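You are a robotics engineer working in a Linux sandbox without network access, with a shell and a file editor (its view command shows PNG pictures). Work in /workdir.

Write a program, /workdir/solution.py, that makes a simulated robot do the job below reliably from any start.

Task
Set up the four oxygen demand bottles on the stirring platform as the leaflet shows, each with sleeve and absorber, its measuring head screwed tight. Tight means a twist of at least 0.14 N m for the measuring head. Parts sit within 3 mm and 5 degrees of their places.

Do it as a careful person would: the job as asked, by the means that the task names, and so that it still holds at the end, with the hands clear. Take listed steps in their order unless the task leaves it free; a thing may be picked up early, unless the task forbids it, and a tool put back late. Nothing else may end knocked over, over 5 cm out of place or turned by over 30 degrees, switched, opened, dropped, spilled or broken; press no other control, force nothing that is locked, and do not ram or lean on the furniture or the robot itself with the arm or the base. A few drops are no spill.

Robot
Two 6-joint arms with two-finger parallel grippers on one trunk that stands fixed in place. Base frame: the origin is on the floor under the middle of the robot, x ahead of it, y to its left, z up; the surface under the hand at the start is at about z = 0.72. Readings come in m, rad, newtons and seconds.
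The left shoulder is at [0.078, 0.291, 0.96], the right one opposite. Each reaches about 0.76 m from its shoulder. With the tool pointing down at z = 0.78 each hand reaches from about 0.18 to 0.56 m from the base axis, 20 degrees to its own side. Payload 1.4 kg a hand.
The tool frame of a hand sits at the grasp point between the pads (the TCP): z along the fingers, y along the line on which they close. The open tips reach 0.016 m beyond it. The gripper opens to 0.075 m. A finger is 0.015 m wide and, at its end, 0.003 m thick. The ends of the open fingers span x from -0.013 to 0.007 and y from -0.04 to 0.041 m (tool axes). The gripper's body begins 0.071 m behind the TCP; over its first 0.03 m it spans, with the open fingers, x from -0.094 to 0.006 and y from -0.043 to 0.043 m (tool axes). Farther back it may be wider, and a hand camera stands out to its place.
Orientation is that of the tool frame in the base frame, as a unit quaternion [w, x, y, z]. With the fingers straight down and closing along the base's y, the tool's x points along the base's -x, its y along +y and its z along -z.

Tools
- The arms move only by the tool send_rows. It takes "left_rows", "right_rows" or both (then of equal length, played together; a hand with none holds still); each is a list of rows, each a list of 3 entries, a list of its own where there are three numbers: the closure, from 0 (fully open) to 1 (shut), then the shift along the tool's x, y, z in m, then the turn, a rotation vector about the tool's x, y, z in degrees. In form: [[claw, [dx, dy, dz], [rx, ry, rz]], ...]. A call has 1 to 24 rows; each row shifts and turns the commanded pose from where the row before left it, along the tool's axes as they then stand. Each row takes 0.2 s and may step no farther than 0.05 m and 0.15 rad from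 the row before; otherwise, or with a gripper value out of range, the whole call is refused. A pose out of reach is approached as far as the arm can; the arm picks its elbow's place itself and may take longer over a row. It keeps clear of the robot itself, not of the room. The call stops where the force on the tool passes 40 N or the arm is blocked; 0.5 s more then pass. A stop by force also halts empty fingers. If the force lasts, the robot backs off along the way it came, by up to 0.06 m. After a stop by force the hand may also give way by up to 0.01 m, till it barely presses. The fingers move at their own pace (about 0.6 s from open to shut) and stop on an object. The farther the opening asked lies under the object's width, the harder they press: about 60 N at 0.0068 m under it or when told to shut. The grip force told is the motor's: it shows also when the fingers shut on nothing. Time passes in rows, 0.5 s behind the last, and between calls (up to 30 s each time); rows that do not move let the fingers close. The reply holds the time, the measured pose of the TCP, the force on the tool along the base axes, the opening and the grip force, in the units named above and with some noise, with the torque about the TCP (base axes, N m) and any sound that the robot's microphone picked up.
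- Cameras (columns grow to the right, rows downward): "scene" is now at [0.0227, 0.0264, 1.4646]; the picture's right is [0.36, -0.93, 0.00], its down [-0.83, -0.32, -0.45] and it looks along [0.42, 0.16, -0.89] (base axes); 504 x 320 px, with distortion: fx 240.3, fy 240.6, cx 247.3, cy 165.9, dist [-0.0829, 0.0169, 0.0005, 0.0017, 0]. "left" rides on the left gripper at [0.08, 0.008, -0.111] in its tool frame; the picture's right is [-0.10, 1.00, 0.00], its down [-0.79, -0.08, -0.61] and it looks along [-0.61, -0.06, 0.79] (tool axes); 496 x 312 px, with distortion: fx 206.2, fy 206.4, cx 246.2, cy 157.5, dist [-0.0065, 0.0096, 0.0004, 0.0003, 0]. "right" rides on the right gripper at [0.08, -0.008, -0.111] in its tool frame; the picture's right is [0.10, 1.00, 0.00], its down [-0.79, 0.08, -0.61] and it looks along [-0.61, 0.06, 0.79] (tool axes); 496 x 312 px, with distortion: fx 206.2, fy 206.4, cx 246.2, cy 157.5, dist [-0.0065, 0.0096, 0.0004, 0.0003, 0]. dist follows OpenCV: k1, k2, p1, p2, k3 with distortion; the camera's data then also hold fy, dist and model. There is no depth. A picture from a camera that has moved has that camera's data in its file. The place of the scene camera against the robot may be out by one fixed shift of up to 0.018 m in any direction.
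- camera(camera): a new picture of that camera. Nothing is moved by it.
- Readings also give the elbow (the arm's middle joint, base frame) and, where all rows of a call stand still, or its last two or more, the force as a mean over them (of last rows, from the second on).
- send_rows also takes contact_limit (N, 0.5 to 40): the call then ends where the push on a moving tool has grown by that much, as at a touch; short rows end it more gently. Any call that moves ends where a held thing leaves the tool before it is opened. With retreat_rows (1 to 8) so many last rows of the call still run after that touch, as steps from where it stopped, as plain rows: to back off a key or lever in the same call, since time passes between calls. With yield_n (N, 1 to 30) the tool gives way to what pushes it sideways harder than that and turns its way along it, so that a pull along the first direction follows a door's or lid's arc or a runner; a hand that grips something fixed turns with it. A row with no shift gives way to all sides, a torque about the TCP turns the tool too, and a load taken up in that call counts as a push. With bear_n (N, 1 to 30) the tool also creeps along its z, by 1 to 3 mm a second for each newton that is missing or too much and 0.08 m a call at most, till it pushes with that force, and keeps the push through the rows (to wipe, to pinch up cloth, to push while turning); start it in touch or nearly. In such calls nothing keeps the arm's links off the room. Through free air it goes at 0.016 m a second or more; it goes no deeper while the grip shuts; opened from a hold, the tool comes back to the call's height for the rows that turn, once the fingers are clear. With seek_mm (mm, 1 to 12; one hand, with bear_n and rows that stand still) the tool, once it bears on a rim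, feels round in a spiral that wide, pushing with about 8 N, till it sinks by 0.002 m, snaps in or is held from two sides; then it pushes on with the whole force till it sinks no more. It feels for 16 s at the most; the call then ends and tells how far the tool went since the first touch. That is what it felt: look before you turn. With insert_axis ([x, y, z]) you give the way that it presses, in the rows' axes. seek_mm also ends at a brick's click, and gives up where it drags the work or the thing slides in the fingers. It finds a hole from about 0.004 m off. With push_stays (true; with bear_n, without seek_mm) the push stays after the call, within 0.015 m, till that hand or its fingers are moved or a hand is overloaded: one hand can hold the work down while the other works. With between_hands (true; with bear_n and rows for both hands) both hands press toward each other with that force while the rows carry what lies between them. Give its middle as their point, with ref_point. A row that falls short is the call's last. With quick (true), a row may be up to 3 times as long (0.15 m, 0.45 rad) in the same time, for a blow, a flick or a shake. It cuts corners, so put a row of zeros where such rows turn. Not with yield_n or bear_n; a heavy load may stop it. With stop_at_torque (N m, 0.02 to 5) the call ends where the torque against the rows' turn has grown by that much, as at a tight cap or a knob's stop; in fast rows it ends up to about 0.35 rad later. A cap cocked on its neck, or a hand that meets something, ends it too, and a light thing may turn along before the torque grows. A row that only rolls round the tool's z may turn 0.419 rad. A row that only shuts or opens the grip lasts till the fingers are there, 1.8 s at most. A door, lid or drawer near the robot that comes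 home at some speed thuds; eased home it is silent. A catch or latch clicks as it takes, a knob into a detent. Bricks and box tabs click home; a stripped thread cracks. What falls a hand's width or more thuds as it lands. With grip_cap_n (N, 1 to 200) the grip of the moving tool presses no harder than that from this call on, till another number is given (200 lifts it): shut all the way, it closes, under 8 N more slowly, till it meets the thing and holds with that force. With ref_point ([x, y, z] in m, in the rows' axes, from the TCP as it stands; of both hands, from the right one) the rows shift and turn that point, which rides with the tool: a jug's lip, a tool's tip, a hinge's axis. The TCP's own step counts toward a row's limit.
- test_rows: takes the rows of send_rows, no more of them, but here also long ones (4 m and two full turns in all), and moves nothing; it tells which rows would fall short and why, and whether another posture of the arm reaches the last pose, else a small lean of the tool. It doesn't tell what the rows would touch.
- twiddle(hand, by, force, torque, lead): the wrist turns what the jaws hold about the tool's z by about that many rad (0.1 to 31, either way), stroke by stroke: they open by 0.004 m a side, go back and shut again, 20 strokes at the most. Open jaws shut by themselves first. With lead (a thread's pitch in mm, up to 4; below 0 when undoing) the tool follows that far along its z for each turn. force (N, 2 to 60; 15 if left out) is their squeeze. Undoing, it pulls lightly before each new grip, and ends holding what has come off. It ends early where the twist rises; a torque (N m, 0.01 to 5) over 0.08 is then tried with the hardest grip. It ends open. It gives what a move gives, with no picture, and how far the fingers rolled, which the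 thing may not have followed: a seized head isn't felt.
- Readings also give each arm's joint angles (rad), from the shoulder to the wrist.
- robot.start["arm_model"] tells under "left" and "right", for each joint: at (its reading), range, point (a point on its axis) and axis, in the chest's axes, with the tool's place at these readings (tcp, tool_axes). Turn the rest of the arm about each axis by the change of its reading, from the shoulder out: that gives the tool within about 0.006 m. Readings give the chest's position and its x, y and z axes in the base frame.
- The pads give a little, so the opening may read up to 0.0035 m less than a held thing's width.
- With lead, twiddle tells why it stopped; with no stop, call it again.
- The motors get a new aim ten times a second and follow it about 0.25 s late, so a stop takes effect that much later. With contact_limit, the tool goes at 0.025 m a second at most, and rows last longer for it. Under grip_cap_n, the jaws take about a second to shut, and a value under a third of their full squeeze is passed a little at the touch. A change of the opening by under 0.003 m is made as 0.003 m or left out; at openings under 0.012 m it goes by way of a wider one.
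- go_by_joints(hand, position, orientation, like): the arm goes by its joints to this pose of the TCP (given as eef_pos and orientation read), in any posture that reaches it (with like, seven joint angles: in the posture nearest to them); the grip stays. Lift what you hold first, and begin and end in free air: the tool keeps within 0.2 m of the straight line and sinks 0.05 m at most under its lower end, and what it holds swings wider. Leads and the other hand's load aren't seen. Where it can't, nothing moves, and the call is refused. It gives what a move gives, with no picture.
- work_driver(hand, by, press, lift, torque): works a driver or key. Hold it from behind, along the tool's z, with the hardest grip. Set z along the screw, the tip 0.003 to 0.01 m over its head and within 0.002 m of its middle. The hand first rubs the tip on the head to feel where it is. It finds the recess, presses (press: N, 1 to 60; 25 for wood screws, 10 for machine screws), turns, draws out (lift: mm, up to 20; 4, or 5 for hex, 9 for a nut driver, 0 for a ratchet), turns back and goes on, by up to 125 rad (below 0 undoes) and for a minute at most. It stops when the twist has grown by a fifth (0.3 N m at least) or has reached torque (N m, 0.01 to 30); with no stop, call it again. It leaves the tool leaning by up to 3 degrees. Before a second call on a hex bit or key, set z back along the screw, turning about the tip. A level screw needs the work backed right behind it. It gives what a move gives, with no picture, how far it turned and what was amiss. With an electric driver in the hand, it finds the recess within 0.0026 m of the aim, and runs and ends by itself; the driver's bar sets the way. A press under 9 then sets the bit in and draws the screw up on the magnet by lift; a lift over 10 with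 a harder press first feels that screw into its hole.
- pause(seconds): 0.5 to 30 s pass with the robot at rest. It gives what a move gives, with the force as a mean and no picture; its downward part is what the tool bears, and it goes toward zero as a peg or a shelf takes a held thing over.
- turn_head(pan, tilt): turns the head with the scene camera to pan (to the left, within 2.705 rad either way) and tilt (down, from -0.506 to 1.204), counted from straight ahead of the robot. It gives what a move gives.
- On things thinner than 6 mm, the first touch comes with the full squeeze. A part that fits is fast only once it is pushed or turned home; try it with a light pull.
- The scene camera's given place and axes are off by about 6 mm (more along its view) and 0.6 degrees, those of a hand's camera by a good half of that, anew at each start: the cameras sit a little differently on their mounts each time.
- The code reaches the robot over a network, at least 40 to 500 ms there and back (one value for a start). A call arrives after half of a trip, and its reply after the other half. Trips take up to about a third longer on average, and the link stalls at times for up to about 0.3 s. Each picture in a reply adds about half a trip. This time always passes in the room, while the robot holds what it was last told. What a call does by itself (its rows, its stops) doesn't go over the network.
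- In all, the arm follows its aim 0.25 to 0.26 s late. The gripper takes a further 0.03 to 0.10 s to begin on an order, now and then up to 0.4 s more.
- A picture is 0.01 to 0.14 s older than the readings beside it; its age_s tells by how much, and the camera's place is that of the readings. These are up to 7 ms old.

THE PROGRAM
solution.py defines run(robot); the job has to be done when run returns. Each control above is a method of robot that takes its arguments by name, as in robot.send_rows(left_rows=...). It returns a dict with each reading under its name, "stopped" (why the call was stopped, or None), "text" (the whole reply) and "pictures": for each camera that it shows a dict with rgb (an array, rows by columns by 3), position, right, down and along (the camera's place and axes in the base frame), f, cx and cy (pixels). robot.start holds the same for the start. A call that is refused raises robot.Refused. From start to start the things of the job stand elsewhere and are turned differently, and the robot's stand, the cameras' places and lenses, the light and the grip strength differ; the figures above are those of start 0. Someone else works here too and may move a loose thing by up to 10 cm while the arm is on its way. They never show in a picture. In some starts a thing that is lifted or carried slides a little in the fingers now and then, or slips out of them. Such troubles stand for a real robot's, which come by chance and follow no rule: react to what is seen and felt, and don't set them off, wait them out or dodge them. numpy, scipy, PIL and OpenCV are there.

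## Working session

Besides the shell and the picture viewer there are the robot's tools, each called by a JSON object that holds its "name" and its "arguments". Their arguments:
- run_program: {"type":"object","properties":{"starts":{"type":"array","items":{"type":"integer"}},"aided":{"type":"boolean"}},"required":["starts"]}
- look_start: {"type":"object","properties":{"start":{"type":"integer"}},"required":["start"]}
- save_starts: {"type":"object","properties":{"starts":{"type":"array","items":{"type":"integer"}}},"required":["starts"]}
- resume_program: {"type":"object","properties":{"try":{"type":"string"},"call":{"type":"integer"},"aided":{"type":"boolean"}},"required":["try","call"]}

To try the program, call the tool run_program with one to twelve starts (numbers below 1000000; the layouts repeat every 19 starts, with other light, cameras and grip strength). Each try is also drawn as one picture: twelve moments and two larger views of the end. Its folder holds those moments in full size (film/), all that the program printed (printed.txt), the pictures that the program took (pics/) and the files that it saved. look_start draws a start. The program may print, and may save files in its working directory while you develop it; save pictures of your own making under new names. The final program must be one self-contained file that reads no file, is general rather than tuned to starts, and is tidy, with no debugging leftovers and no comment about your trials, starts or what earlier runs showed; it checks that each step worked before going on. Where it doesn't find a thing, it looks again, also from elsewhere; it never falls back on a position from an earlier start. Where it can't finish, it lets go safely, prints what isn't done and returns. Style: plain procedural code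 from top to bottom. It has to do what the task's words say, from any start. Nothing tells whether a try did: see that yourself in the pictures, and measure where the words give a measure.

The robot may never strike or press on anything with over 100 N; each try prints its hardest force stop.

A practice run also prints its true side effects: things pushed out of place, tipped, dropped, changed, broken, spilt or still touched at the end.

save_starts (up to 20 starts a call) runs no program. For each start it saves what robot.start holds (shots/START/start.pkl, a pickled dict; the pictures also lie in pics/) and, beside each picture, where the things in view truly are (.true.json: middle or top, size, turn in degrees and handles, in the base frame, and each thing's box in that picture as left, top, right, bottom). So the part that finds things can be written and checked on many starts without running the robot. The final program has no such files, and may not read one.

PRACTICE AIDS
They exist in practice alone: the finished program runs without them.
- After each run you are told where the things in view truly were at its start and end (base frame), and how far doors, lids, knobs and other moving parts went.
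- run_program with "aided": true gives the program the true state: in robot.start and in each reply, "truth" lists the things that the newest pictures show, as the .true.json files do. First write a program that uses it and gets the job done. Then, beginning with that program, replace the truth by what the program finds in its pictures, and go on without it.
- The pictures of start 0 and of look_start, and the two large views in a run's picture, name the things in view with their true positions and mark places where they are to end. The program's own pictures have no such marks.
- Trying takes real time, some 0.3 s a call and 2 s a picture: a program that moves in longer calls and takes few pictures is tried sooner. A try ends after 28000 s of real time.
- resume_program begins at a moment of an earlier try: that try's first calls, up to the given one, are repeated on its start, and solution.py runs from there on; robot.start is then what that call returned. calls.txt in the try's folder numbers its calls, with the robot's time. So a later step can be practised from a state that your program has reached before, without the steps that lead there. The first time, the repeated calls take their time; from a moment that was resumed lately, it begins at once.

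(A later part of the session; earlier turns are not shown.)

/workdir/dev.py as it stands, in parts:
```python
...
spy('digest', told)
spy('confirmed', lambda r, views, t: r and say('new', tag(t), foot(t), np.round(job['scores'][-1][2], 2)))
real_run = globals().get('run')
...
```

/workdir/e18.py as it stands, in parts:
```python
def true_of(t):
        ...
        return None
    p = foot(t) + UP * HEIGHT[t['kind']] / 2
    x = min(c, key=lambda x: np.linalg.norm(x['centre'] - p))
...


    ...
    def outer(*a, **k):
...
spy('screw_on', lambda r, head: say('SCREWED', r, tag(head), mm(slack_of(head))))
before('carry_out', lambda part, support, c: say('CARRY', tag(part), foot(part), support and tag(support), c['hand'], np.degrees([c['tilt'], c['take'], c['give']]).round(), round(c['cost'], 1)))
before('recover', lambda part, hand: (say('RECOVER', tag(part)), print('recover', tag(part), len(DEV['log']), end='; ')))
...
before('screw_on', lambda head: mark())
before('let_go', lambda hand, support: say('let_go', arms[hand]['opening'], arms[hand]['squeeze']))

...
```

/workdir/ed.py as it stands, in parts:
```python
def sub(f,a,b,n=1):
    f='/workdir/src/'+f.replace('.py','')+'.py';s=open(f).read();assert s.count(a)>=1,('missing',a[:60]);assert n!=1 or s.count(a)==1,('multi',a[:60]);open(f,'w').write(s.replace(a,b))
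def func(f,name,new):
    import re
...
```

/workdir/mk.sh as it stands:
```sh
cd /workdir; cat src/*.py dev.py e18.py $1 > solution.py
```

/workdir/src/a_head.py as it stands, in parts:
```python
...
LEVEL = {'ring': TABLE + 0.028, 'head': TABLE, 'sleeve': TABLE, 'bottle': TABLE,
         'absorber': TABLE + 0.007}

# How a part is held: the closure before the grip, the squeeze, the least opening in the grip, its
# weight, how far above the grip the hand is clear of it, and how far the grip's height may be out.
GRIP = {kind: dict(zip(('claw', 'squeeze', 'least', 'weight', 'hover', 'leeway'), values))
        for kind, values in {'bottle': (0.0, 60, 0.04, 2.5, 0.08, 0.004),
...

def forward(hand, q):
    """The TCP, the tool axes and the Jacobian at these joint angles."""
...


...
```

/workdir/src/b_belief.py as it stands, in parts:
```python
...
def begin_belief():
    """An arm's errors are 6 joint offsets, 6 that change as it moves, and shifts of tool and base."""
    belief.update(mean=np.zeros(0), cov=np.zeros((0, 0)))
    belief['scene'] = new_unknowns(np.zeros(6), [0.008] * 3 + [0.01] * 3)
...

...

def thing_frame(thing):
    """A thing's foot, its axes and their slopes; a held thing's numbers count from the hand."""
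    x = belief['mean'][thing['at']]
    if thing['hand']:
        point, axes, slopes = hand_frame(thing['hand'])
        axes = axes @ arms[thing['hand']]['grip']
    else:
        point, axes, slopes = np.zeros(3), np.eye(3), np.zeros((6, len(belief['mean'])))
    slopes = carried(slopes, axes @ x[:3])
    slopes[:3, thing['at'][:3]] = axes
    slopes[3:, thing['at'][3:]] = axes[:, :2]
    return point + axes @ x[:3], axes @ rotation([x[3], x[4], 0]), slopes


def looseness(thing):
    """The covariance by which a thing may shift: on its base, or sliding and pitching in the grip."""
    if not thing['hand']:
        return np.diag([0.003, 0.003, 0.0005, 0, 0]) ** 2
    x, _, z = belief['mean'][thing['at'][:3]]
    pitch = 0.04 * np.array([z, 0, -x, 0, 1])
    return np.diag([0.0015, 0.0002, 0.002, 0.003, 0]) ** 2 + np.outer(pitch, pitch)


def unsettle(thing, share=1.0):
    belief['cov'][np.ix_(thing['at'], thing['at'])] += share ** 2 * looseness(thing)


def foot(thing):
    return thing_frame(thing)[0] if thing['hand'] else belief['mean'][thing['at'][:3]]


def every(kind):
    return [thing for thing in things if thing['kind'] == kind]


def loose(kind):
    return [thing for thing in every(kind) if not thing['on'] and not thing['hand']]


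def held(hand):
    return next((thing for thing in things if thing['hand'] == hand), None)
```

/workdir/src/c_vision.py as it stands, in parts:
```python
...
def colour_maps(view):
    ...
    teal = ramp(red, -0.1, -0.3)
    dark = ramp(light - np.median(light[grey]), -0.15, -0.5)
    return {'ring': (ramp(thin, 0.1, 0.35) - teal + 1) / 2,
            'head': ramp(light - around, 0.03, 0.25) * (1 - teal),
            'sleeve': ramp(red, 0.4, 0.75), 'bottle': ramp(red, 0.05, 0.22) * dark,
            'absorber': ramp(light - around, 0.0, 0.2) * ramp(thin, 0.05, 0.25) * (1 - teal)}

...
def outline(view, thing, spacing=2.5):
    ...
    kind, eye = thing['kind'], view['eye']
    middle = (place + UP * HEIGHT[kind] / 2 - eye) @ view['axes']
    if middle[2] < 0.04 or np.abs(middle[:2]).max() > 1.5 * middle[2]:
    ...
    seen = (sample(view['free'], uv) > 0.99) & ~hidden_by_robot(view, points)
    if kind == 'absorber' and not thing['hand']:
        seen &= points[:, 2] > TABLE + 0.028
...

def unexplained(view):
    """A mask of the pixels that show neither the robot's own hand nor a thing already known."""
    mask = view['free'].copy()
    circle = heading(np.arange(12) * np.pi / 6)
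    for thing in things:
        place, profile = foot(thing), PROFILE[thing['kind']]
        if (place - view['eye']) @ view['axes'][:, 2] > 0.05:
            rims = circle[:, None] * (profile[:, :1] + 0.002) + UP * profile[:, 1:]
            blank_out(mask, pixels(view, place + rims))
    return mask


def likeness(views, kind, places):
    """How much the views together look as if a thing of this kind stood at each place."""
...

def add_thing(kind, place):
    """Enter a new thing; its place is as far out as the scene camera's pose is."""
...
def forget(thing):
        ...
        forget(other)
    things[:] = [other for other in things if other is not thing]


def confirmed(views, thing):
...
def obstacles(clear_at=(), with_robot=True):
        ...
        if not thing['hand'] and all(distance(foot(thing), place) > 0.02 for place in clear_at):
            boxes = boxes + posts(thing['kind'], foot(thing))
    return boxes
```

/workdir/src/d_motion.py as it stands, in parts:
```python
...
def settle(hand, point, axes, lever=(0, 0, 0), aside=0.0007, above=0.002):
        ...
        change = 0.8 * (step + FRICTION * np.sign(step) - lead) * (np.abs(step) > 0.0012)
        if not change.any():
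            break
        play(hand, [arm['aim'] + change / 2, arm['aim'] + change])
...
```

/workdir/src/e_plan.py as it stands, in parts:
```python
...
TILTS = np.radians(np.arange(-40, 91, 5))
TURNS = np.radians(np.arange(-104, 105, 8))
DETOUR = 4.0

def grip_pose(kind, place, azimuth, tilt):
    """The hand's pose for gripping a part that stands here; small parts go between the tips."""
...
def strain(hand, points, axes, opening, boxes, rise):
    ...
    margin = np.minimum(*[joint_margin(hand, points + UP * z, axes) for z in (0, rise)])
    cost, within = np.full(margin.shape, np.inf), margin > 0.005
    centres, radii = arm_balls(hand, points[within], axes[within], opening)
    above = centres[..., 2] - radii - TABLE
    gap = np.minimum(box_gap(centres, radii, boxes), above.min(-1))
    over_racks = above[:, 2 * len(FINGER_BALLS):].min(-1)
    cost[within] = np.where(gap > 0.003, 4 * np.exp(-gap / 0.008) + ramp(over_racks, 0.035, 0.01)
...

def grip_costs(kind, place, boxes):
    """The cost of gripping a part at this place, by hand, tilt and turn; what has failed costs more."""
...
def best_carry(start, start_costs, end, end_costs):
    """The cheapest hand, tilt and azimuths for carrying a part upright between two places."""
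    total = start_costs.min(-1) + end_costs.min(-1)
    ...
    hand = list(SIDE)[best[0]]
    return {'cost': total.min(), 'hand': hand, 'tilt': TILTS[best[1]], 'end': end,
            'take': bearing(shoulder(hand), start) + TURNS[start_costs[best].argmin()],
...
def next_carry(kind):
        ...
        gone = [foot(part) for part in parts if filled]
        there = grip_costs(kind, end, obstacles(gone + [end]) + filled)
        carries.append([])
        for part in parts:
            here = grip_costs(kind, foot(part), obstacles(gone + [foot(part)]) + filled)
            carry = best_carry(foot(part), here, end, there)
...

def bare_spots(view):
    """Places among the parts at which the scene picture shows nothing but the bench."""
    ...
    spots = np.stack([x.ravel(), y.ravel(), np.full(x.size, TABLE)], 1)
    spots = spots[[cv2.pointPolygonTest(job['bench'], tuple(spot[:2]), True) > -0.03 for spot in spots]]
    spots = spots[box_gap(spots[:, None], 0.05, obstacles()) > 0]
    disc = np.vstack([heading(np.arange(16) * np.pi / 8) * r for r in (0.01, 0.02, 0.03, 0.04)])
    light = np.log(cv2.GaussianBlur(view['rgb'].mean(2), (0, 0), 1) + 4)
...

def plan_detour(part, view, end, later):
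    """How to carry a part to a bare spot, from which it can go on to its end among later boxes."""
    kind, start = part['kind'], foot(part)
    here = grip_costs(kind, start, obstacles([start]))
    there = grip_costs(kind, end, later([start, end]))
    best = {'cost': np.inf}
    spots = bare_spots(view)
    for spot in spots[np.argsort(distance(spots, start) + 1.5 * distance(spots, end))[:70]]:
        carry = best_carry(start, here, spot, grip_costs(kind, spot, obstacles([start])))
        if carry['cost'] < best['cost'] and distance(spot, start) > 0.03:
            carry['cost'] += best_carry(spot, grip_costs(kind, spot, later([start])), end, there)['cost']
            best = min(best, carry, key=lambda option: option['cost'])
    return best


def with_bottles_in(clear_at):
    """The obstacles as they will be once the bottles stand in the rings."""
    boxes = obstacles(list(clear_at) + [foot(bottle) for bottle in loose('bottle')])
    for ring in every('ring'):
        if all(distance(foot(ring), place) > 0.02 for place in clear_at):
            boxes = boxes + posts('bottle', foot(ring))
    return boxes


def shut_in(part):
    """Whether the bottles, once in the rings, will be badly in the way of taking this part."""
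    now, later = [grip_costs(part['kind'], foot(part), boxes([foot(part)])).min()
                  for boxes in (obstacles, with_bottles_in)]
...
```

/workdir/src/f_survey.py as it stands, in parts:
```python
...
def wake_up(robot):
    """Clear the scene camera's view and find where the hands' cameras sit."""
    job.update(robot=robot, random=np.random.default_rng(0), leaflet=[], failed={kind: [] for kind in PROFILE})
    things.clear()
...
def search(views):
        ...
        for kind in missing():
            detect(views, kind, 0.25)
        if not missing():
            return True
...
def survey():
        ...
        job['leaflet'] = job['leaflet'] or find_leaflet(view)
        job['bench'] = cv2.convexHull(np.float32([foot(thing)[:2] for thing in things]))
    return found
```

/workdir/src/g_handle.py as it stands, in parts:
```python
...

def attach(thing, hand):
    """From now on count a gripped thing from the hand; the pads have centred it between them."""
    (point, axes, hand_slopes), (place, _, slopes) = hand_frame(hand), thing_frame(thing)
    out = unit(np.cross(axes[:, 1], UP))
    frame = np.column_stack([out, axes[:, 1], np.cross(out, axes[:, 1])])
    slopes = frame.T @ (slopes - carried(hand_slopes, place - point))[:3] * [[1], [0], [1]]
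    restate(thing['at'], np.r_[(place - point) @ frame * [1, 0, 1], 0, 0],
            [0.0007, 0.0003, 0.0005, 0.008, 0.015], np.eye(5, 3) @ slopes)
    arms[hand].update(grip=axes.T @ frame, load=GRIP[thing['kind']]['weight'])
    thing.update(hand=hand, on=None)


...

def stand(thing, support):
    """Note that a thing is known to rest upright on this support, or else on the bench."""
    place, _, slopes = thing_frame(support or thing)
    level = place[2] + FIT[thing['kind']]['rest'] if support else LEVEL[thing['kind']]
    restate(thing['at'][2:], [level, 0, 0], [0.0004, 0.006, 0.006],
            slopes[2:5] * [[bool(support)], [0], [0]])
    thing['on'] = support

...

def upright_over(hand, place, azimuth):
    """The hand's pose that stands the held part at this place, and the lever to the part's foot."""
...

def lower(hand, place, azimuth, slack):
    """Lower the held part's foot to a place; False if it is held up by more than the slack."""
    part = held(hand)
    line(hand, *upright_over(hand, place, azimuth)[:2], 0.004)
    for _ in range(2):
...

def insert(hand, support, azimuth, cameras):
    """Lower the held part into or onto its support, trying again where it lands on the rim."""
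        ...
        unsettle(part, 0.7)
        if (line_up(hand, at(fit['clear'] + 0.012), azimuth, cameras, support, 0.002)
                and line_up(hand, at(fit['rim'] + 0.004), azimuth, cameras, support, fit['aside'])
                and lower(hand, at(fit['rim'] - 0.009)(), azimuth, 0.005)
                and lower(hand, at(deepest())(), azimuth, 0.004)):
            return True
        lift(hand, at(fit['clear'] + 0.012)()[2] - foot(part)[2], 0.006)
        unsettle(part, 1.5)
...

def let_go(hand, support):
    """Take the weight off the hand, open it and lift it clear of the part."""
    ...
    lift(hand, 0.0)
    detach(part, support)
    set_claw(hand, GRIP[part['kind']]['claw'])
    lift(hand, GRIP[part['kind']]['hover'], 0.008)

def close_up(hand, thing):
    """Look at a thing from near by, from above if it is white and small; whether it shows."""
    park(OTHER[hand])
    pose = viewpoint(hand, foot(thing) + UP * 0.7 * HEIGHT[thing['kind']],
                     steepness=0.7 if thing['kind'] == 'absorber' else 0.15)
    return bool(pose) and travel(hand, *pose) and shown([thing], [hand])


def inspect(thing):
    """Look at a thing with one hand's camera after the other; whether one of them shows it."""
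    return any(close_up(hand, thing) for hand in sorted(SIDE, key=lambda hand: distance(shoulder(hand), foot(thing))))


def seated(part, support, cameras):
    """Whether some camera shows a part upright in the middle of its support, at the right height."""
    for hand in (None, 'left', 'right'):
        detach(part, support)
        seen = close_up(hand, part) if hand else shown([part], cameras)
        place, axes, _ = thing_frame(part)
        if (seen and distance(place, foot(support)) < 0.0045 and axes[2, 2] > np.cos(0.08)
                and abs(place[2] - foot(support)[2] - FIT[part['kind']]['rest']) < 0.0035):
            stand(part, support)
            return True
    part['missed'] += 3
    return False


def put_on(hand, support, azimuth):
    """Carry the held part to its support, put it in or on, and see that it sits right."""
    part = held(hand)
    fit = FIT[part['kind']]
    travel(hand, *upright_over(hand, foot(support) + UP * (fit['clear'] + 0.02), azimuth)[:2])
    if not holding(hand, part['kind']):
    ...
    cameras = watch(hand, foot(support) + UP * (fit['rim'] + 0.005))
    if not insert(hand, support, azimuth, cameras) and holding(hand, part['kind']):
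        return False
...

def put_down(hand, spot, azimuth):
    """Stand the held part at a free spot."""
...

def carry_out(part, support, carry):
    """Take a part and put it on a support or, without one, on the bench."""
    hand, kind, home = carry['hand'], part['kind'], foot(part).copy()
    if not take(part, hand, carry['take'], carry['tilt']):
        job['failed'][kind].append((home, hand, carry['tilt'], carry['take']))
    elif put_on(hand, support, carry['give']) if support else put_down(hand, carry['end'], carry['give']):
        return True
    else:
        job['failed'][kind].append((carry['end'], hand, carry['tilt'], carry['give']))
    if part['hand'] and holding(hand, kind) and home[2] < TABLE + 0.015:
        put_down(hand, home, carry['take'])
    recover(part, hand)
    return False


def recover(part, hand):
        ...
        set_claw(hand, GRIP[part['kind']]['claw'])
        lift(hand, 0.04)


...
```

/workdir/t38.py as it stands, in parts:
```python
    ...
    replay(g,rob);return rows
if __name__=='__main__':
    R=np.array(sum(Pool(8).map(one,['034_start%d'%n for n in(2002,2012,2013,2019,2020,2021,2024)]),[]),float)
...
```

```bash
cd /workdir && cp -r src src_034 && cat > p1.py <<'E'
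from ed import *
A,B,C,Dm,P,S,G,R=['src/'+n+'.py' for n in 'a_head b_belief c_vision d_motion e_plan f_survey g_handle h_run'.split()]
sub(A,"""         'absorber': TABLE + 0.007}
""","""         'absorber': TABLE + 0.007}

# The angles from upright at which a fallen part may come to rest.
FALLEN = {'bottle': [90], 'sleeve': [80.5], 'absorber': [90], 'head': [90, 180]}
""")
sub(A,'''def forward(hand, q):''','''def upright(axis):
    return axis[2] > 0.9


def pitch(axis, azimuth):
    """How far a part's axis leans from upright toward this azimuth."""
    return np.arctan2(heading(azimuth) @ axis, axis[2])


def aligned(axis, azimuth):
    """The nearest azimuth at which the fingers close squarely on a part with this axis."""
    if abs(axis[2]) > 0.9:
        return azimuth
    along = np.arctan2(axis[1], axis[0])
    return along + np.pi * np.round((azimuth - along) / np.pi)


def fallen_frames(kind, step):
    """The axes that a fallen part may have, at headings this many degrees apart."""
    return [tool(np.radians(angle), np.radians(180 - lean))
            for lean in FALLEN[kind] for angle in range(0, 360, step if lean < 180 else 360)]


def resting_feet(kind, spots, axis):
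    """Where the foot of a part is if it rests on the bench with its middle over each spot."""
    depth = (PROFILE[kind] @ [np.hypot(*axis[:2]), -axis[2]]).max()
    level = LEVEL[kind] if upright(axis) else TABLE + depth
    return (spots - axis * HEIGHT[kind] / 2) * [1, 1, 0] + UP * level


def forward(hand, q):''')

sub(B,"belief.update(mean=np.zeros(0), cov=np.zeros((0, 0)))","belief.update(mean=np.zeros(0), cov=np.zeros((0, 0)), spare=[])")
func(B,'thing_frame','''def thing_frame(thing):
    """A thing's foot, its axes and their slopes; a held thing's numbers count from the hand."""
    x = belief['mean'][thing['at']]
    if thing['hand']:
        point, axes, slopes = hand_frame(thing['hand'])
    else:
        point, axes, slopes = np.zeros(3), np.eye(3), np.zeros((6, len(belief['mean'])))
    axes = axes @ thing['frame']
    slopes = carried(slopes, axes @ x[:3])
    slopes[:3, thing['at'][:3]] = axes
    slopes[3:, thing['at'][3:]] = axes[:, :2]
    return point + axes @ x[:3], axes @ rotation([x[3], x[4], 0]), slopes
''')
func(B,'looseness','''def looseness(thing):
    """The covariance by which a thing may shift and swing, on the bench or in the grip."""
    if thing['hand']:
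        x, _, z = belief['mean'][thing['at'][:3]]
        swing = 0.04 * np.array([z, 0, -x, 0, 1])
        return np.diag([0.0015, 0.0002, 0.002, 0.003, 0]) ** 2 + np.outer(swing, swing)
    shift = np.diag([0.003, 0.003, 0.0005]) @ thing['frame'] @ np.eye(3, 5)
    up = thing['frame'][2]
    swing = 0.06 * np.r_[np.cross(up, [0, 0, -HEIGHT[thing['kind']] / 2]), up[:2]]
    return shift.T @ shift + np.outer(swing, swing)
''')
func(B,'foot','''def foot(thing):
    return thing_frame(thing)[0] if thing['hand'] else thing['frame'] @ belief['mean'][thing['at'][:3]]


def foot_and_axis(thing):
    place, axes, _ = thing_frame(thing)
    return place, axes[:, 2]


def rest_at(thing, place, frame, sigma, slopes):
    """Take a thing to rest at a place, which follows the other unknowns by its slopes."""
    thing.update(frame=frame, hand=None, on=None)
    sigma = np.r_[np.abs(frame.T) @ sigma[:3], sigma[3] + 0.06 * np.abs(frame[2, :2])]
    restate(thing['at'], np.r_[place @ frame, 0, 0], sigma, np.eye(5, 3) @ frame.T @ slopes)
''')

sub(C,"""    dark = ramp(light - np.median(light[grey]), -0.15, -0.5)
""","""    shade = light - np.median(light[grey])
""")
sub(C,"""'bottle': ramp(red, 0.05, 0.22) * dark,
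""","""'bottle': ramp(red, 0.05, 0.22) * ramp(shade, -0.15, -0.5),
            'collar': ramp(shade, -0.45, -0.9) * ramp(np.abs(red), 0.3, 0.15),
""")
sub(C,"middle = (place + UP * HEIGHT[kind] / 2 - eye) @ view['axes']","middle = (place + axes[:, 2] * HEIGHT[kind] / 2 - eye) @ view['axes']")
sub(C,"if kind == 'absorber' and not thing['hand']:","if kind == 'absorber' and not thing['hand'] and upright(axes[:, 2]):")
func(C,'stencil','''def stencil(kind, axis):
    """A colour, spots (toward the eye, sideways, along) where a thing has it, and spots beside them."""
    radius, height = RADIUS[kind], HEIGHT[kind]
    circle = heading(np.arange(12) * np.pi / 6)
    if kind == 'ring':
        return kind, circle * 0.033 + UP * height, np.vstack([circle * 0.014, circle[3::6] * 0.044])
    if kind == 'absorber' and upright(axis):
        return kind, circle[::3] * 0.002 + UP * 0.048, circle[2:11] * [0.018, 0.012, 0] + UP * 0.048
    if kind == 'head' and not upright(axis):
        front = heading(np.arange(-3, 4) * np.pi / 6)
        return 'collar', front * 0.0215 + UP * 0.007, np.vstack([
            front[::6] * 0.031 + UP * 0.007, front[1::2] * radius + UP * 0.036, front[2:5] * 0.005 - UP * 0.018])
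    levels = np.linspace(0.55 if kind == 'head' else 0.15, 0.9, 4) * height
    widths = {'bottle': [0.017, 0.017, 0.017, 0.007], 'sleeve': [0.005, 0.005, 0.007, 0.008],
              'head': [0.018] * 4, 'absorber': [0.002] * 4}[kind]
    inside = [[w * (k == 0), k * w, z] for z, w in zip(levels, widths) for k in (-1, 0, 1)]
    outside = [[0, k * (radius + 0.007), z] for z in levels for k in (-1, 1)]
    reach = radius + 0.01 if upright(axis) else 0.0
    outside += [[sign * reach, k * radius / 2, z - sign * (radius + 0.01 - reach)] for k in (-1, 1)
                for sign, z in ((1, 0), (-1, height))]
    return kind, np.array(inside), np.array(outside)
''')
func(C,'unexplained','''def unexplained(view):
    """A mask of the pixels that show neither the robot's own hand nor a thing already known."""
    mask = view['free'].copy()
    circle = heading(np.arange(12) * np.pi / 6)
    for thing in things:
        (place, axes), profile = body_frame(thing), PROFILE[thing['kind']]
        if (place - view['eye']) @ view['axes'][:, 2] > 0.05:
            rims = circle[:, None] * (profile[:, :1] + 0.002) + UP * profile[:, 1:]
            blank_out(mask, pixels(view, place + rims @ axes.T))
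    return mask
''')
func(C,'likeness','''def likeness(views, kind, spots, frames):
    """How much the views look as if a thing of this kind rested with each frame over each spot."""
    sums = np.zeros((len(frames), 2, 2, len(spots)))
    for view in views:
        mask = unexplained(view)
        usable = ~hidden_by_robot(view, spots + UP * HEIGHT[kind] / 2)
        for frame, totals in zip(frames, sums):
            axis = frame[:, 2]
            feet = resting_feet(kind, spots, axis)[:, None]
            sideways = unit(np.cross(axis, view['eye'] - feet))
            colour, *patterns = stencil(kind, axis)
            for pattern, total in zip(patterns, totals):
                uv = pixels(view, feet + np.cross(sideways, axis) * pattern[:, :1]
                            + sideways * pattern[:, 1:2] + axis * pattern[:, 2:])
                weights = sample(mask, uv) * usable[:, None]
                total += [(weights * sample(view['maps'][colour], uv)).mean(1), weights.mean(1)]
    inside = sums[:, 0, 0] / (sums[:, 0, 1] + 0.15)
    outside = (sums[:, 1, 0] + 0.1) / (sums[:, 1, 1] + 0.15)
    return inside - outside
''')
func(C,'add_thing','''def add_thing(kind, place, frame):
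    """Enter a new thing; its place is as far out as the scene camera's pose is."""
    at = belief['spare'].pop() if belief['spare'] else new_unknowns(np.zeros(5), np.zeros(5))
    eye, _, slopes = camera_frame(job['overview'])
    ray = place - eye
    things.append({'kind': kind, 'at': at, 'missed': 0})
    rest_at(things[-1], place, frame, [0.005, 0.005, 0.0002, 0.001],
            (np.eye(3) - np.outer(ray, UP) / ray[2]) @ carried(slopes, ray)[:3])
    return things[-1]
''')
sub(C,"""    things[:] = [other for other in things if other is not thing]
""","""    things[:] = [other for other in things if other is not thing]
    belief['spare'].append(thing['at'])
""")
func(C,'detect','''def unchanged(spots):
    """Which spots held no part at the start, and are seen from the head to look as they did then."""
    view, points = job['overview'], spots + UP * 0.015
    change = cv2.GaussianBlur(np.log((view['rgb'] + 10) / (job['first picture'] + 10)), (0, 0), 1.2)
    change = np.maximum(np.abs(change).max(2), 1 - unexplained(view))
    calm = np.float32(cv2.dilate(change, np.ones((7, 7))) < 0.1)
    return ((sample(calm, pixels(view, points)) > 0.5) & ~hidden_by_robot(view, points)
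            & (distance(spots[:, None], job['homes']).min(1) > 0.03))


def likely_spots(views, kind, again):
    """The spots within reach near which some view has the colour of this kind."""
    step = 0.0025 if kind == 'absorber' else 0.005
    x, y = np.meshgrid(np.arange(0.08, 0.86, step), np.arange(-0.6, 0.85, step))
    spots = np.stack([x.ravel(), y.ravel(), np.full(x.size, LEVEL[kind])], 1)
    spots = spots[np.minimum(*[distance(spots, shoulder(hand)) for hand in SIDE]) < 0.79]
    cues = [(kind, 0.8 * HEIGHT[kind])]
    if again:
        spots = spots[~unchanged(spots)]
        cues.append(('collar' if kind == 'head' else kind, RADIUS[kind]))
    hint = sum(sample(cv2.dilate(view['maps'][colour] * view['free'], np.ones((21, 21))),
                      pixels(view, spots + UP * height)) for view in views for colour, height in cues)
    return spots[hint > 0.6]


def best_pose(views, kind, spots, frames, merits):
    """The foot and the frame with which a thing's outline lies best on the edges in the views."""
    options = []
    for frame, merit in zip(frames, merits):
        if merit.max() > 0.7 * merits.max() or upright(frame[:, 2]):
            feet = resting_feet(kind, spots, frame[:, 2])
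            thing = add_thing(kind, feet[merit.argmax()], frame)
            shapes = [(view, outline(view, thing)) for view in views]
            borders = [border_merit(view, shape, pixels(view, shape['points'] + feet[:, None] - foot(thing)))
                       for view, shape in shapes if shape]
            merit = merit + 2 * sum(borders) / max(len(borders), 1)
            options.append((merit.max(), feet[merit.argmax()], frame))
            forget(thing)
    return max(options, key=lambda option: option[0])[1:]


def detect(views, kind, least, again=False):
    """Add the best candidates for the missing things of a kind; those sought again may have fallen."""
    for view in views:
        view['eye'], view['axes'], _ = camera_frame(view)
    frames = [np.eye(3)] + (fallen_frames(kind, 5) if again else [])
    spots, merits = likely_spots(views, kind, again), None
    for _ in range(20):
        if merits is None:
            boxes = obstacles((), False)[len(job['leaflet']):]
            spots = spots[(box_gap(spots[:, None], 0.8 * RADIUS[kind], boxes) > 0)
                          & (box_gap(spots[:, None], 0.0, job['leaflet']) > -0.005)]
            if len(every(kind)) == 4 or not len(spots):
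                return
            merits = likeness(views, kind, spots, frames)
            spots, merits = spots[merits.max(0) > least / 2], merits[:, merits.max(0) > least / 2]
            if kind == 'absorber':
                rivals = np.vstack([spots] + [foot(thing) for thing in loose(kind)])
                in_row = np.abs(distance(spots[:, None], rivals) - 0.042) < 0.003
                merits[0] += (in_row * np.r_[merits[0], [0.8] * len(loose(kind))]).max(1, initial=0) / 2
                merits[0] /= 1.5
        if merits.max(initial=0) < least:
            return
        doubt = sum(0.1 * (distance(spots, place) < 0.02) for place, *_ in job['failed'][kind])
        near = distance(spots, spots[np.argmax(merits.max(0) - doubt)]) < 2.2 * RADIUS[kind]
        thing = add_thing(kind, *best_pose(views, kind, spots[near], frames, merits[:, near]))
        if confirmed(views, thing):
            merits = None
        else:
            middle = foot(thing) + thing['frame'][:, 2] * HEIGHT[kind] / 2
            merits[:, near & (distance(spots, middle) < 0.03)] = 0
            forget(thing)
''')
func(C,'posts','''def posts(kind, place, axis=UP):
    """The boxes that a part takes up."""
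    radius, half = RADIUS[kind], HEIGHT[kind] / 2
    if not upright(axis):
        x, y, z = place + axis * half
        return [[x, y, np.arctan2(axis[1], axis[0]), (half - radius / 2) * np.hypot(*axis[:2]), 0, radius,
                 z + max(radius, -axis[2] * half)]]
    steps = [(0.028, 0.09), (0.022, 0.1), (0.016, 0.125)] if kind == 'bottle' else [(radius, 2 * half)]
    return [[place[0], place[1], 0, 0, 0, radius, place[2] + top] for radius, top in steps]
''')
sub(C,"posts(thing['kind'], foot(thing))","posts(thing['kind'], foot(thing), thing['frame'][:, 2])")

sub(Dm,"""        if not change.any():
""","""        change = np.clip(change + spare_lead(hand), -FRICTION - 0.03, FRICTION + 0.03) - spare_lead(hand)
        if np.abs(change).max() < 1e-4:
""")

sub(P,"""TURNS = np""","""SLANTS = np.radians(np.arange(-176, 181, 4))
TURNS = np""")
func(P,'grip_pose','''def grip_pose(kind, place, axis, azimuth, slant):
    """The hand's pose for gripping a part, with the fingers at a slant to its axis.

    Small parts go between the tips, and so does a head at the slant that reaches farthest.
    """
    azimuth, slant = np.broadcast_arrays(aligned(axis, azimuth), slant)
    axes = tool(azimuth, slant - pitch(axis, azimuth))
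    cos, sin, degrees = np.cos(slant), np.sin(slant), np.degrees(slant)
    x, z, height = 0 * cos, 0 * cos, 0 * cos + 0.077
    if kind == 'head':
        z = np.interp(degrees, [60, 64, 68, 72], [0, 0.019, 0.019, 0])
        height = np.interp(np.abs(degrees), [100, 120], [0.038, 0.026]) + z / 2
    elif kind != 'bottle':
        x = 0.0067 * sin - 0.002 * cos
        z = 0.012 - 0.006 * ramp(np.abs(degrees), 60, 72) * (kind == 'sleeve')
        tips = 0.016 * cos + np.maximum(0.0067 * sin, -0.004 * sin)
        height = (0.028 if kind == 'sleeve' else 0.038) + tips - x * sin - z * cos
    return place + height[..., None] * axis - x[..., None] * axes[..., 0] - z[..., None] * axes[..., 2], axes
''')
sub(P,"""    above = centres[..., 2] - radii - TABLE
""","""    above = centres[..., 2] - radii - TABLE
    above[:, :2 * len(FINGER_BALLS)] += 0.003
""")
sub(P,"""    cost, within = np.full(margin.shape, np.inf), margin > 0.005
""","""    cost, within = np.full(margin.shape, np.inf), (margin > 0.005) & (axes[..., 2, 2] < 0.02)
""")
func(P,'grip_costs','''def grip_costs(kind, place, axis, boxes):
    """The cost of gripping a part by hand, slant and turn; what has failed there costs more."""
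    costs = []
    for hand in SIDE:
        azimuths = aligned(axis, bearing(shoulder(hand), place) + TURNS)
        tilts = (SLANTS[:, None] - pitch(axis, azimuths) + np.pi) % (2 * np.pi) - np.pi
        easy = np.abs(tilts - 0.4) < 1.2
        points, axes = grip_pose(kind, place, axis, azimuths, SLANTS[:, None])
        cost = np.where(easy, 0.4 * TURNS ** 2 + 0.4 * (tilts - 0.45) ** 2, np.inf)
        cost[easy] += strain(hand, points[easy], axes[easy], gap_of(GRIP[kind]['claw']), boxes,
                             max(GRIP[kind]['hover'], 0.05))
        for spot, same_hand, slant, azimuth in job['failed'][kind]:
            unlike = ((SLANTS[:, None] - slant) / 0.2) ** 2 + ((azimuths - aligned(axis, azimuth)) / 0.3) ** 2
            cost += (distance(spot, place) < 0.02) * (0.5 + (hand == same_hand) * np.exp(-unlike))
        costs.append(cost)
    return np.array(costs)
''')
sub(P,'''"""The cheapest hand, tilt and azimuths for carrying a part upright between two places."""''','''"""The cheapest hand, slant and azimuths for carrying a part between two places."""''')
sub(P,"'tilt': TILTS[best[1]]","'slant': SLANTS[best[1]]")
sub(P,"there = grip_costs(kind, end, obstacles(gone + [end]) + filled)","there = grip_costs(kind, end, UP, obstacles(gone + [end]) + filled)")
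sub(P,"here = grip_costs(kind, foot(part), obstacles(gone + [foot(part)]) + filled)","here = grip_costs(kind, *foot_and_axis(part), obstacles(gone + [foot(part)]) + filled)")
sub(P,"def bare_spots(view):","def bare_spots(view, radius):")
sub(P,"spots = spots[box_gap(spots[:, None], 0.05, obstacles()) > 0]","spots = spots[box_gap(spots[:, None], radius + 0.01, obstacles()) > 0]")
sub(P,"for r in (0.01, 0.02, 0.03, 0.04)])","for r in np.arange(radius, 0, -0.01)])")
func(P,'plan_detour','''def plan_detour(part, view, end, later):
    """How to carry a part to a bare spot, from which it can go on to its end among later boxes.

    A fallen part is laid down there at the heading that suits; this may take more than one detour.
    """
    kind, (start, axis) = part['kind'], foot_and_axis(part)
    boxes, later_boxes = obstacles([start]), later([start])
    here = grip_costs(kind, start, axis, boxes)
    there = grip_costs(kind, end, UP, later([start, end]))
    frames = [np.eye(3)] if upright(axis) else fallen_frames(kind, 30)
    spots = bare_spots(view, 0.04 if upright(axis) else HEIGHT[kind] / 2 + 0.015)
    spots = spots[np.argsort(distance(spots, start) + 1.5 * distance(spots, end))]
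    best = {'cost': np.inf}
    for spot, frame in itertools.product(spots[:70 if upright(axis) else 20], frames):
        stop = resting_feet(kind, spot, frame[:, 2])
        carry = best_carry(start, here, stop, grip_costs(kind, stop, frame[:, 2], boxes))
        if carry['cost'] < best['cost'] and distance(stop, start) > 0.03:
            onward = grip_costs(kind, stop, frame[:, 2], later_boxes)
            carry['cost'] += min(best_carry(stop, onward, end, there)['cost'],
                                 onward.min() + there.min() + 3 * DETOUR)
            best = min(best, dict(carry, frame=frame), key=lambda option: option['cost'])
    return best
''')
sub(P,"grip_costs(part['kind'], foot(part), boxes([foot(part)])).min()","grip_costs(part['kind'], *foot_and_axis(part), boxes([foot(part)])).min()")

sub(S,"""            detect(views, kind, 0.25)
""","""            detect(views, kind, 0.25, 'homes' in job)
""")
sub(S,"""        job['bench'] = cv2.convexHull(np.float32([foot(thing)[:2] for thing in things]))
""","""        job['first picture'] = view['rgb']
        job['homes'] = np.array([foot(thing) for thing in things])
""")
sub(P,"""    spots = spots[[cv2.pointPolygonTest(job['bench'], tuple(spot[:2]), True) > -0.03 for spot in spots]]
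""","""    bench = cv2.convexHull(np.float32(job['homes'][:, :2]))
    spots = spots[[cv2.pointPolygonTest(bench, tuple(spot[:2]), True) > -0.03 for spot in spots]]
""")
sub(S,"    job.update(robot=robot,","    job.clear()\n    job.update(robot=robot,")

func(G,'attach','''def attach(thing, hand):
    """From now on count a gripped thing from the hand; the pads have centred it between them."""
    (point, axes, hand_slopes), (place, own_axes, slopes) = hand_frame(hand), thing_frame(thing)
    out = unit(np.cross(axes[:, 1], own_axes[:, 2]))
    frame = np.column_stack([out, axes[:, 1], np.cross(out, axes[:, 1])])
    slopes = frame.T @ (slopes - carried(hand_slopes, place - point))[:3] * [[1], [0], [1]]
    restate(thing['at'], np.r_[(place - point) @ frame * [1, 0, 1], 0, 0],
            [0.0007, 0.0003, 0.0005, 0.008, 0.015], np.eye(5, 3) @ slopes)
    arms[hand]['load'] = GRIP[thing['kind']]['weight']
    thing.update(frame=axes.T @ frame, hand=hand, on=None)
''')
func(G,'detach','''def detach(thing, support, frame=np.eye(3)):
    """A thing that is let go should rest on its support or, without one, on the bench below it."""
    kind, (place, _, slopes) = thing['kind'], thing_frame(support or thing)
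    place[2] = place[2] + FIT[kind]['rest'] if support else resting_feet(kind, place, frame[:, 2])[2]
    rest_at(thing, place, frame, [FIT[kind]['aside']] * 2 + [0.004 if support else 0.0005, 0.02],
            slopes[:3] * [[1], [1], [0]])
''')
func(G,'stand','''def stand(thing, support):
    """Note that a thing is known to rest upright on this support."""
    place, _, slopes = thing_frame(support)
    restate(thing['at'][2:], [place[2] + FIT[thing['kind']]['rest'], 0, 0], [0.0004, 0.006, 0.006],
            slopes[2:5] * [[1], [0], [0]])
    thing['on'] = support
''')
func(G,'take','''def take(part, hand, azimuth, slant):
    """Grip a part and lift it clear; False, with the hand empty and clear, if that didn't work."""
    kind, grip = part['kind'], GRIP[part['kind']]
    park(OTHER[hand])
    set_claw(hand, grip['claw'], grip_cap_n=grip['squeeze'])
    if not close_in(hand, kind, [part], lambda: grip_pose(kind, *foot_and_axis(part), azimuth, slant),
                    grip['hover']):
        return False
    set_claw(hand, 1.0)
    attach(part, hand)
    if holding(hand, kind):
        lift(hand, 0.045, 0.008)
    return holding(hand, kind)
''')
func(G,'upright_over','''def held_at(hand, place, azimuth, axis=UP):
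    """The hand's pose that gives the held part this place and axis, and the lever to its foot."""
    (point, axes, _), (spot, own_axis) = hand_frame(hand), foot_and_axis(held(hand))
    lever, own_axis, azimuth = (spot - point) @ axes, own_axis @ axes, aligned(axis, azimuth)
    axes = tool(azimuth, np.arctan2(-own_axis[0], -own_axis[2]) - pitch(axis, azimuth))
    return place - axes @ lever, axes, lever
''')
func(G,'line_up','''def line_up(hand, place, way, cameras, support, aside):
    """Trim till the cameras show the held part at its place; False if they don't show the two."""
    part = held(hand)
    for _ in range(5):
        settle(hand, *held_at(hand, place(), *way), aside=0.7 * aside, above=0.0015)
        unsettle(part, 0.15)
        views = [look(camera) for camera in cameras]
        if not all(any(shows(view, thing) for view in views) for thing in (part, support) if thing):
            return False
        error = place() - foot(part)
        if np.hypot(*error[:2]) < aside and abs(error[2]) < 0.0025:
            break
    return np.hypot(*error[:2]) < 2.5 * aside and abs(error[2]) < 0.004
''')
sub(G,"def lower(hand, place, azimuth, slack):","def lower(hand, place, way, slack):")
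sub(G,"line(hand, *upright_over(hand, place, azimuth)[:2], 0.004)","line(hand, *held_at(hand, place, *way)[:2], 0.004)")
sub(G,"def insert(hand, support, azimuth, cameras):","def insert(hand, support, way, cameras):")
sub(G,"""        if (line_up(hand, at(fit['clear'] + 0.012), azimuth, cameras, support, 0.002)
                and line_up(hand, at(fit['rim'] + 0.004), azimuth, cameras, support, fit['aside'])
                and lower(hand, at(fit['rim'] - 0.009)(), azimuth, 0.005)
                and lower(hand, at(deepest())(), azimuth, 0.004)):
            return True
""","""        if (line_up(hand, at(fit['clear'] + 0.012), way, cameras, support, 0.002)
                and line_up(hand, at(fit['rim'] + 0.004), way, cameras, support, fit['aside'])
                and lower(hand, at(fit['rim'] - 0.009)(), way, 0.005)):
            lower(hand, at(deepest())(), way, 0.004)
            if foot(part)[2] < at(max(deepest(), fit['rest']) + 0.005)()[2]:
                return True
""")
sub(G,"def let_go(hand, support):","def let_go(hand, support, frame=np.eye(3)):")
sub(G,"""    detach(part, support)
    set_claw""","""    detach(part, support, frame)
    set_claw""")
func(G,'close_up','''def close_up(hand, thing):
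    """Take a picture of a thing from near by, from above if it is white and small; a list of it."""
    park(OTHER[hand])
    spot = foot(thing) + thing['frame'][:, 2] * 0.7 * HEIGHT[thing['kind']]
    pose = thing['kind'] == 'absorber' and viewpoint(hand, spot, steepness=0.7) or viewpoint(hand, spot)
    return [look(hand)] if pose and travel(hand, *pose) else []
''')
func(G,'inspect','''def inspect(thing):
    """Look at a thing with one hand's camera after the other; whether one of them shows it."""
    hands = sorted(SIDE, key=lambda hand: distance(shoulder(hand), foot(thing)))
    return any(shows(view, thing) for hand in hands for view in close_up(hand, thing))


def plugged(view, sleeve):
    """Whether a view shows a sleeve in whose mouth something covers the red of the bore."""
    mouth = pixels(view, foot(sleeve)[None] + UP * HEIGHT['sleeve'])
    return (shows(view, sleeve) and view['fits'][id(sleeve)]['share'] > 0.4
            and sample(view['free'], mouth)[0] > 0.99 and sample(view['maps']['sleeve'], mouth)[0] < 0.1)
''')
func(G,'seated','''def seated(part, support, cameras):
    """Whether some camera shows a part upright in the middle of its support, at the right height."""
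    for hand in (None, *SIDE):
        detach(part, support)
        views = close_up(hand, part) if hand else [look(camera) for camera in cameras]
        place, axis = foot_and_axis(part)
        right = (distance(place, foot(support)) < 0.0045 and axis[2] > np.cos(0.08)
                 and abs(place[2] - foot(support)[2] - FIT[part['kind']]['rest']) < 0.0035)
        if any(right and shows(view, part) or part['kind'] == 'absorber' and plugged(view, support)
               for view in views):
            if not right:
                detach(part, support)
            stand(part, support)
            return True
    part['missed'] += 3
    return False
''')
sub(G,"travel(hand, *upright_over(hand, foot(support) + UP * (fit['clear'] + 0.02), azimuth)[:2])","travel(hand, *held_at(hand, foot(support) + UP * (fit['clear'] + 0.02), azimuth)[:2])")
sub(G,"if not insert(hand, support, azimuth, cameras) and","if not insert(hand, support, (azimuth, UP), cameras) and")
func(G,'put_down','''def put_down(hand, place, azimuth, frame):
    """Stand or lay the held part at a free place, with the axes of this frame."""
    part, way = held(hand), (azimuth, frame[:, 2])
    park(OTHER[hand])
    travel(hand, *held_at(hand, place + UP * 0.05, *way)[:2])
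    cameras = watch(hand, place + frame[:, 2] * HEIGHT[part['kind']] / 2 + UP * 0.015)
    if not holding(hand, part['kind']):
        return False
    unsettle(part, 0.7)
    above = 0.027 if part['kind'] == 'absorber' else 0.012
    line_up(hand, lambda: place + UP * above, way, cameras, None, 0.001)
    lower(hand, place - UP * 0.002, way, 0.004)
    let_go(hand, None, frame)
    return shown([part], cameras)
''')
func(G,'carry_out','''def carry_out(part, support, carry):
    """Take a part and put it on a support or, without one, on the bench."""
    hand, kind, home, frame = carry['hand'], part['kind'], foot(part), part['frame']
    if not take(part, hand, carry['take'], carry['slant']):
        job['failed'][kind].append((home, hand, carry['slant'], carry['take']))
    elif (put_on(hand, support, carry['give']) if support
          else put_down(hand, carry['end'], carry['give'], carry['frame'])):
        return True
    else:
        job['failed'][kind].append((carry['end'], hand, carry['slant'], carry['give']))
    if part['hand'] and holding(hand, kind):
        put_down(hand, home, carry['take'], frame)
    recover(part, hand)
    return False
''')
sub(G,"        lift(hand, 0.04)\n","        lift(hand, GRIP[part['kind']]['hover'])\n")
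E
python3 p1.py && sed -i "s/c\['tilt'\]/c['slant']/; s/lambda hand, support: say/lambda hand, support, *a: say/; s/p = foot(t) + UP \* HEIGHT\[t\['kind'\]\] \/ 2/p = foot(t) + foot_and_axis(t)[1] * HEIGHT[t['kind']] \/ 2/" e18.py && sed -i "s/say('new', tag(t), foot(t),/say('new', tag(t), foot(t), t['frame'][:, 2].round(2),/" dev.py && sh mk.sh && time python3 sim.py 3 2>&1 | tail -5
```

```text
Traceback (most recent call last):
  File "/workdir/p1.py", line 3, in <module>
    sub(A,"""         'absorber': TABLE + 0.007}
    ~~~^^^^^^^^^^^^^^^^^^^^^^^^^^^^^^^^^^^^^^^^^
  File "/workdir/ed.py", line 2, in sub
    f='/workdir/src/'+f.replace('.py','')+'.py';s=open(f).read();assert s.count(a)>=1,('missing',a[:60]);assert n!=1 or s.count(a)==1,('multi',a[:60]);open(f,'w').write(s.replace(a,b))
                                                  ~~~~^^^
FileNotFoundError: [Errno 2] No such file or directory: '/workdir/src/src/a_head.py'
```

```bash
cd /workdir && sed -i "s/\['src\/'+n+'.py' for n/[n for n/" p1.py && python3 p1.py && sed -i "s/c\['tilt'\]/c['slant']/; s/lambda hand, support: say/lambda hand, support, *a: say/; s/p = foot(t) + UP \* HEIGHT\[t\['kind'\]\] \/ 2/p = foot(t) + foot_and_axis(t)[1] * HEIGHT[t['kind']] \/ 2/" e18.py && sed -i "s/say('new', tag(t), foot(t),/say('new', tag(t), foot(t), t['frame'][:, 2].round(2),/" dev.py && sh mk.sh && time python3 sim.py 3 2>&1 | tail -5
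```

```text
== 3
recover h7 657; recover h5 961; [False, False, False, False]
calls 1124 cpu 75
4 4 4 0 {'thing': (0.018, 1070), 'body': (0.029, 1076), 'table': (0.022, 528), 'arm': (0.017, 1087)} 1228
real	1m14.484s
user	1m13.107s
sys	0m2.353s
```

```bash
cd /workdir && grep -n "chdir" sim.py | head -3; f=$(ls -t /tmp/*/dev.txt | head -1); echo $f; awk '{n=substr($1,2)+0} n>=625 && n<=660' $f | grep -v " look " | cut -c1-150
```

```text
137:        os.makedirs(f'/tmp/sim{n}',exist_ok=True);os.chdir(f'/tmp/sim{n}');g={};exec(compile(src,'/workdir/solution.py','exec'),g);s=Sim(n);print('==',n);g['run'](s);print(*s.verdict().values(),s.worst,round(s.t))
/tmp/sim3/dev.txt
#633 line_up False h7 err [-1.3, 1.4, 25.3] in hand [-0.0, -0.0, -37.9] [ 0.  -0.1] open 0.051
#651 line_up False h7 err [-0.4, 2.2, 38.3] in hand [-0.4, -0.0, -37.7] [ 0.1 -0.3] open 0.051
#652 lower True [1.8, -0.5, 2.6]
#652 let_go 0.051 40.0
#657 RECOVER h7
#657 CARRY h7 [ 0.7182 -0.2823  0.7202] b12 right [48.  2. 32.] 1.1
```

```bash
cd /workdir && awk '{n=substr($1,2)+0} n>=575 && n<=633' /tmp/sim3/dev.txt | grep -v " look " | cut -c1-150; grep -n "CARRY h" /tmp/sim3/dev.txt | cut -c1-120
```

```text
#575 take True h7 open 0.051 40.0
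#584 line_up True h7 err [0.5, 0.1, 2.0] in hand [-0.1, -0.0, -37.9] [ 0. -0.] open 0.051
#594 line_up False h7 err [0.5, 0.0, 27.0] in hand [-0.1, -0.0, -37.9] [ 0.  -0.1] open 0.051
#597 line_up True h7 err [-0.0, 0.2, 0.0] in hand [-0.0, -0.0, -37.9] [ 0.  -0.1] open 0.051
#607 line_up False h7 err [-0.4, 0.5, 25.2] in hand [-0.0, -0.0, -37.9] [ 0.  -0.1] open 0.051
#610 line_up True h7 err [-0.6, 0.6, 0.1] in hand [-0.0, -0.0, -37.9] [ 0.  -0.1] open 0.051
#620 line_up False h7 err [-0.9, 1.0, 25.3] in hand [0.0, -0.0, -37.9] [ 0.  -0.1] open 0.051
#623 line_up True h7 err [-1.0, 1.1, 0.0] in hand [-0.0, -0.0, -37.9] [ 0.  -0.1] open 0.051
#633 line_up False h7 err [-1.3, 1.4, 25.3] in hand [-0.0, -0.0, -37.9] [ 0.  -0.1] open 0.051
245:#395 CARRY h4 [ 0.2796 -0.2802  0.72  ] b10 left [ 40. -69. -22.] 0.3
336:#566 CARRY h7 [ 0.7156 -0.2816  0.7196] b12 right [48.  2. 56.] 0.3
413:#657 CARRY h7 [ 0.7182 -0.2823  0.7202] b12 right [48.  2. 32.] 1.1
492:#823 CARRY h6 [ 0.541  -0.2131  0.7199] b11 right [36. 10. 49.] 0.3
522:#870 CARRY h5 [ 0.3945 -0.3001  0.7198] b9 right [32. -0. 49.] 0.3
599:#961 CARRY h5 [ 0.398  -0.2998  0.7199] b9 right [36.  0. 73.] 1.1
```

```bash
cd /workdir && cat > p2.py <<'E'
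from ed import *
sub('g_handle',"""    part = held(hand)
    for _ in range(5):
""","""    part = held(hand)
    if np.linalg.norm(place() - foot(part)) > 0.015:
        line(hand, *held_at(hand, place(), *way)[:2], 0.006)
    for _ in range(5):
""")
E
python3 p2.py; sh mk.sh; cat > t39.py <<'E'
# offline detection of fallen parts from recorded searches
from replay import *
import time
def prepare(r,until):
    """state of the old program at the end of its first re-search sweeps"""
    g=program(r);rob=Replay(r);keep={}
    inner=g['detect']
    def det(views,kind,least,*a):
        keep.setdefault('first',views[0]['rgb'])
        if rob.n>until: keep.update(views=views,kind=kind);raise Done()
        return inner(views,kind,least,*a)
    g['detect']=det;g['print']=lambda *a,**k:None
    def after(res,*a): keep['homes']=np.array([g['foot'](t) for t in g['things']])
    g['spy']('survey',after)
    replay(g,rob)
    S=dict(belief=g['belief'],arms=g['arms'],things=g['things'],job={k:v for k,v in g['job'].items() if k!='robot'},**keep,truth=rob.D['log'][rob.n-1][2].get('truth'))
    pickle.dump(S,open('/workdir/fallen_%s_%d.pkl'%(r,until),'wb'))
if __name__=='__main__':
    from multiprocessing import Pool
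    Pool(2).starmap(prepare,[('034_start2008',112),('030_start2008',1060),('030_start2016',1240),('028_start2005',296),('034_start2019',510),('034_start2016',670)])
E
time python3 t39.py; ls -la fallen_*
```

```text
-rw-r--r-- 1 agent agent  8736726 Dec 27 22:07 fallen_028_start2005_296.pkl
-rw-r--r-- 1 agent agent  8629361 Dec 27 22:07 fallen_030_start2008_1060.pkl
-rw-r--r-- 1 agent agent  8084879 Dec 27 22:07 fallen_030_start2016_1240.pkl
-rw-r--r-- 1 agent agent 53220066 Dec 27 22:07 fallen_034_start2008_112.pkl
-rw-r--r-- 1 agent agent 53157736 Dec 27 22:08 fallen_034_start2016_670.pkl
-rw-r--r-- 1 agent agent 53193922 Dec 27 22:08 fallen_034_start2019_510.pkl
real	1m26.618s
user	2m34.774s
sys	0m8.006s
```

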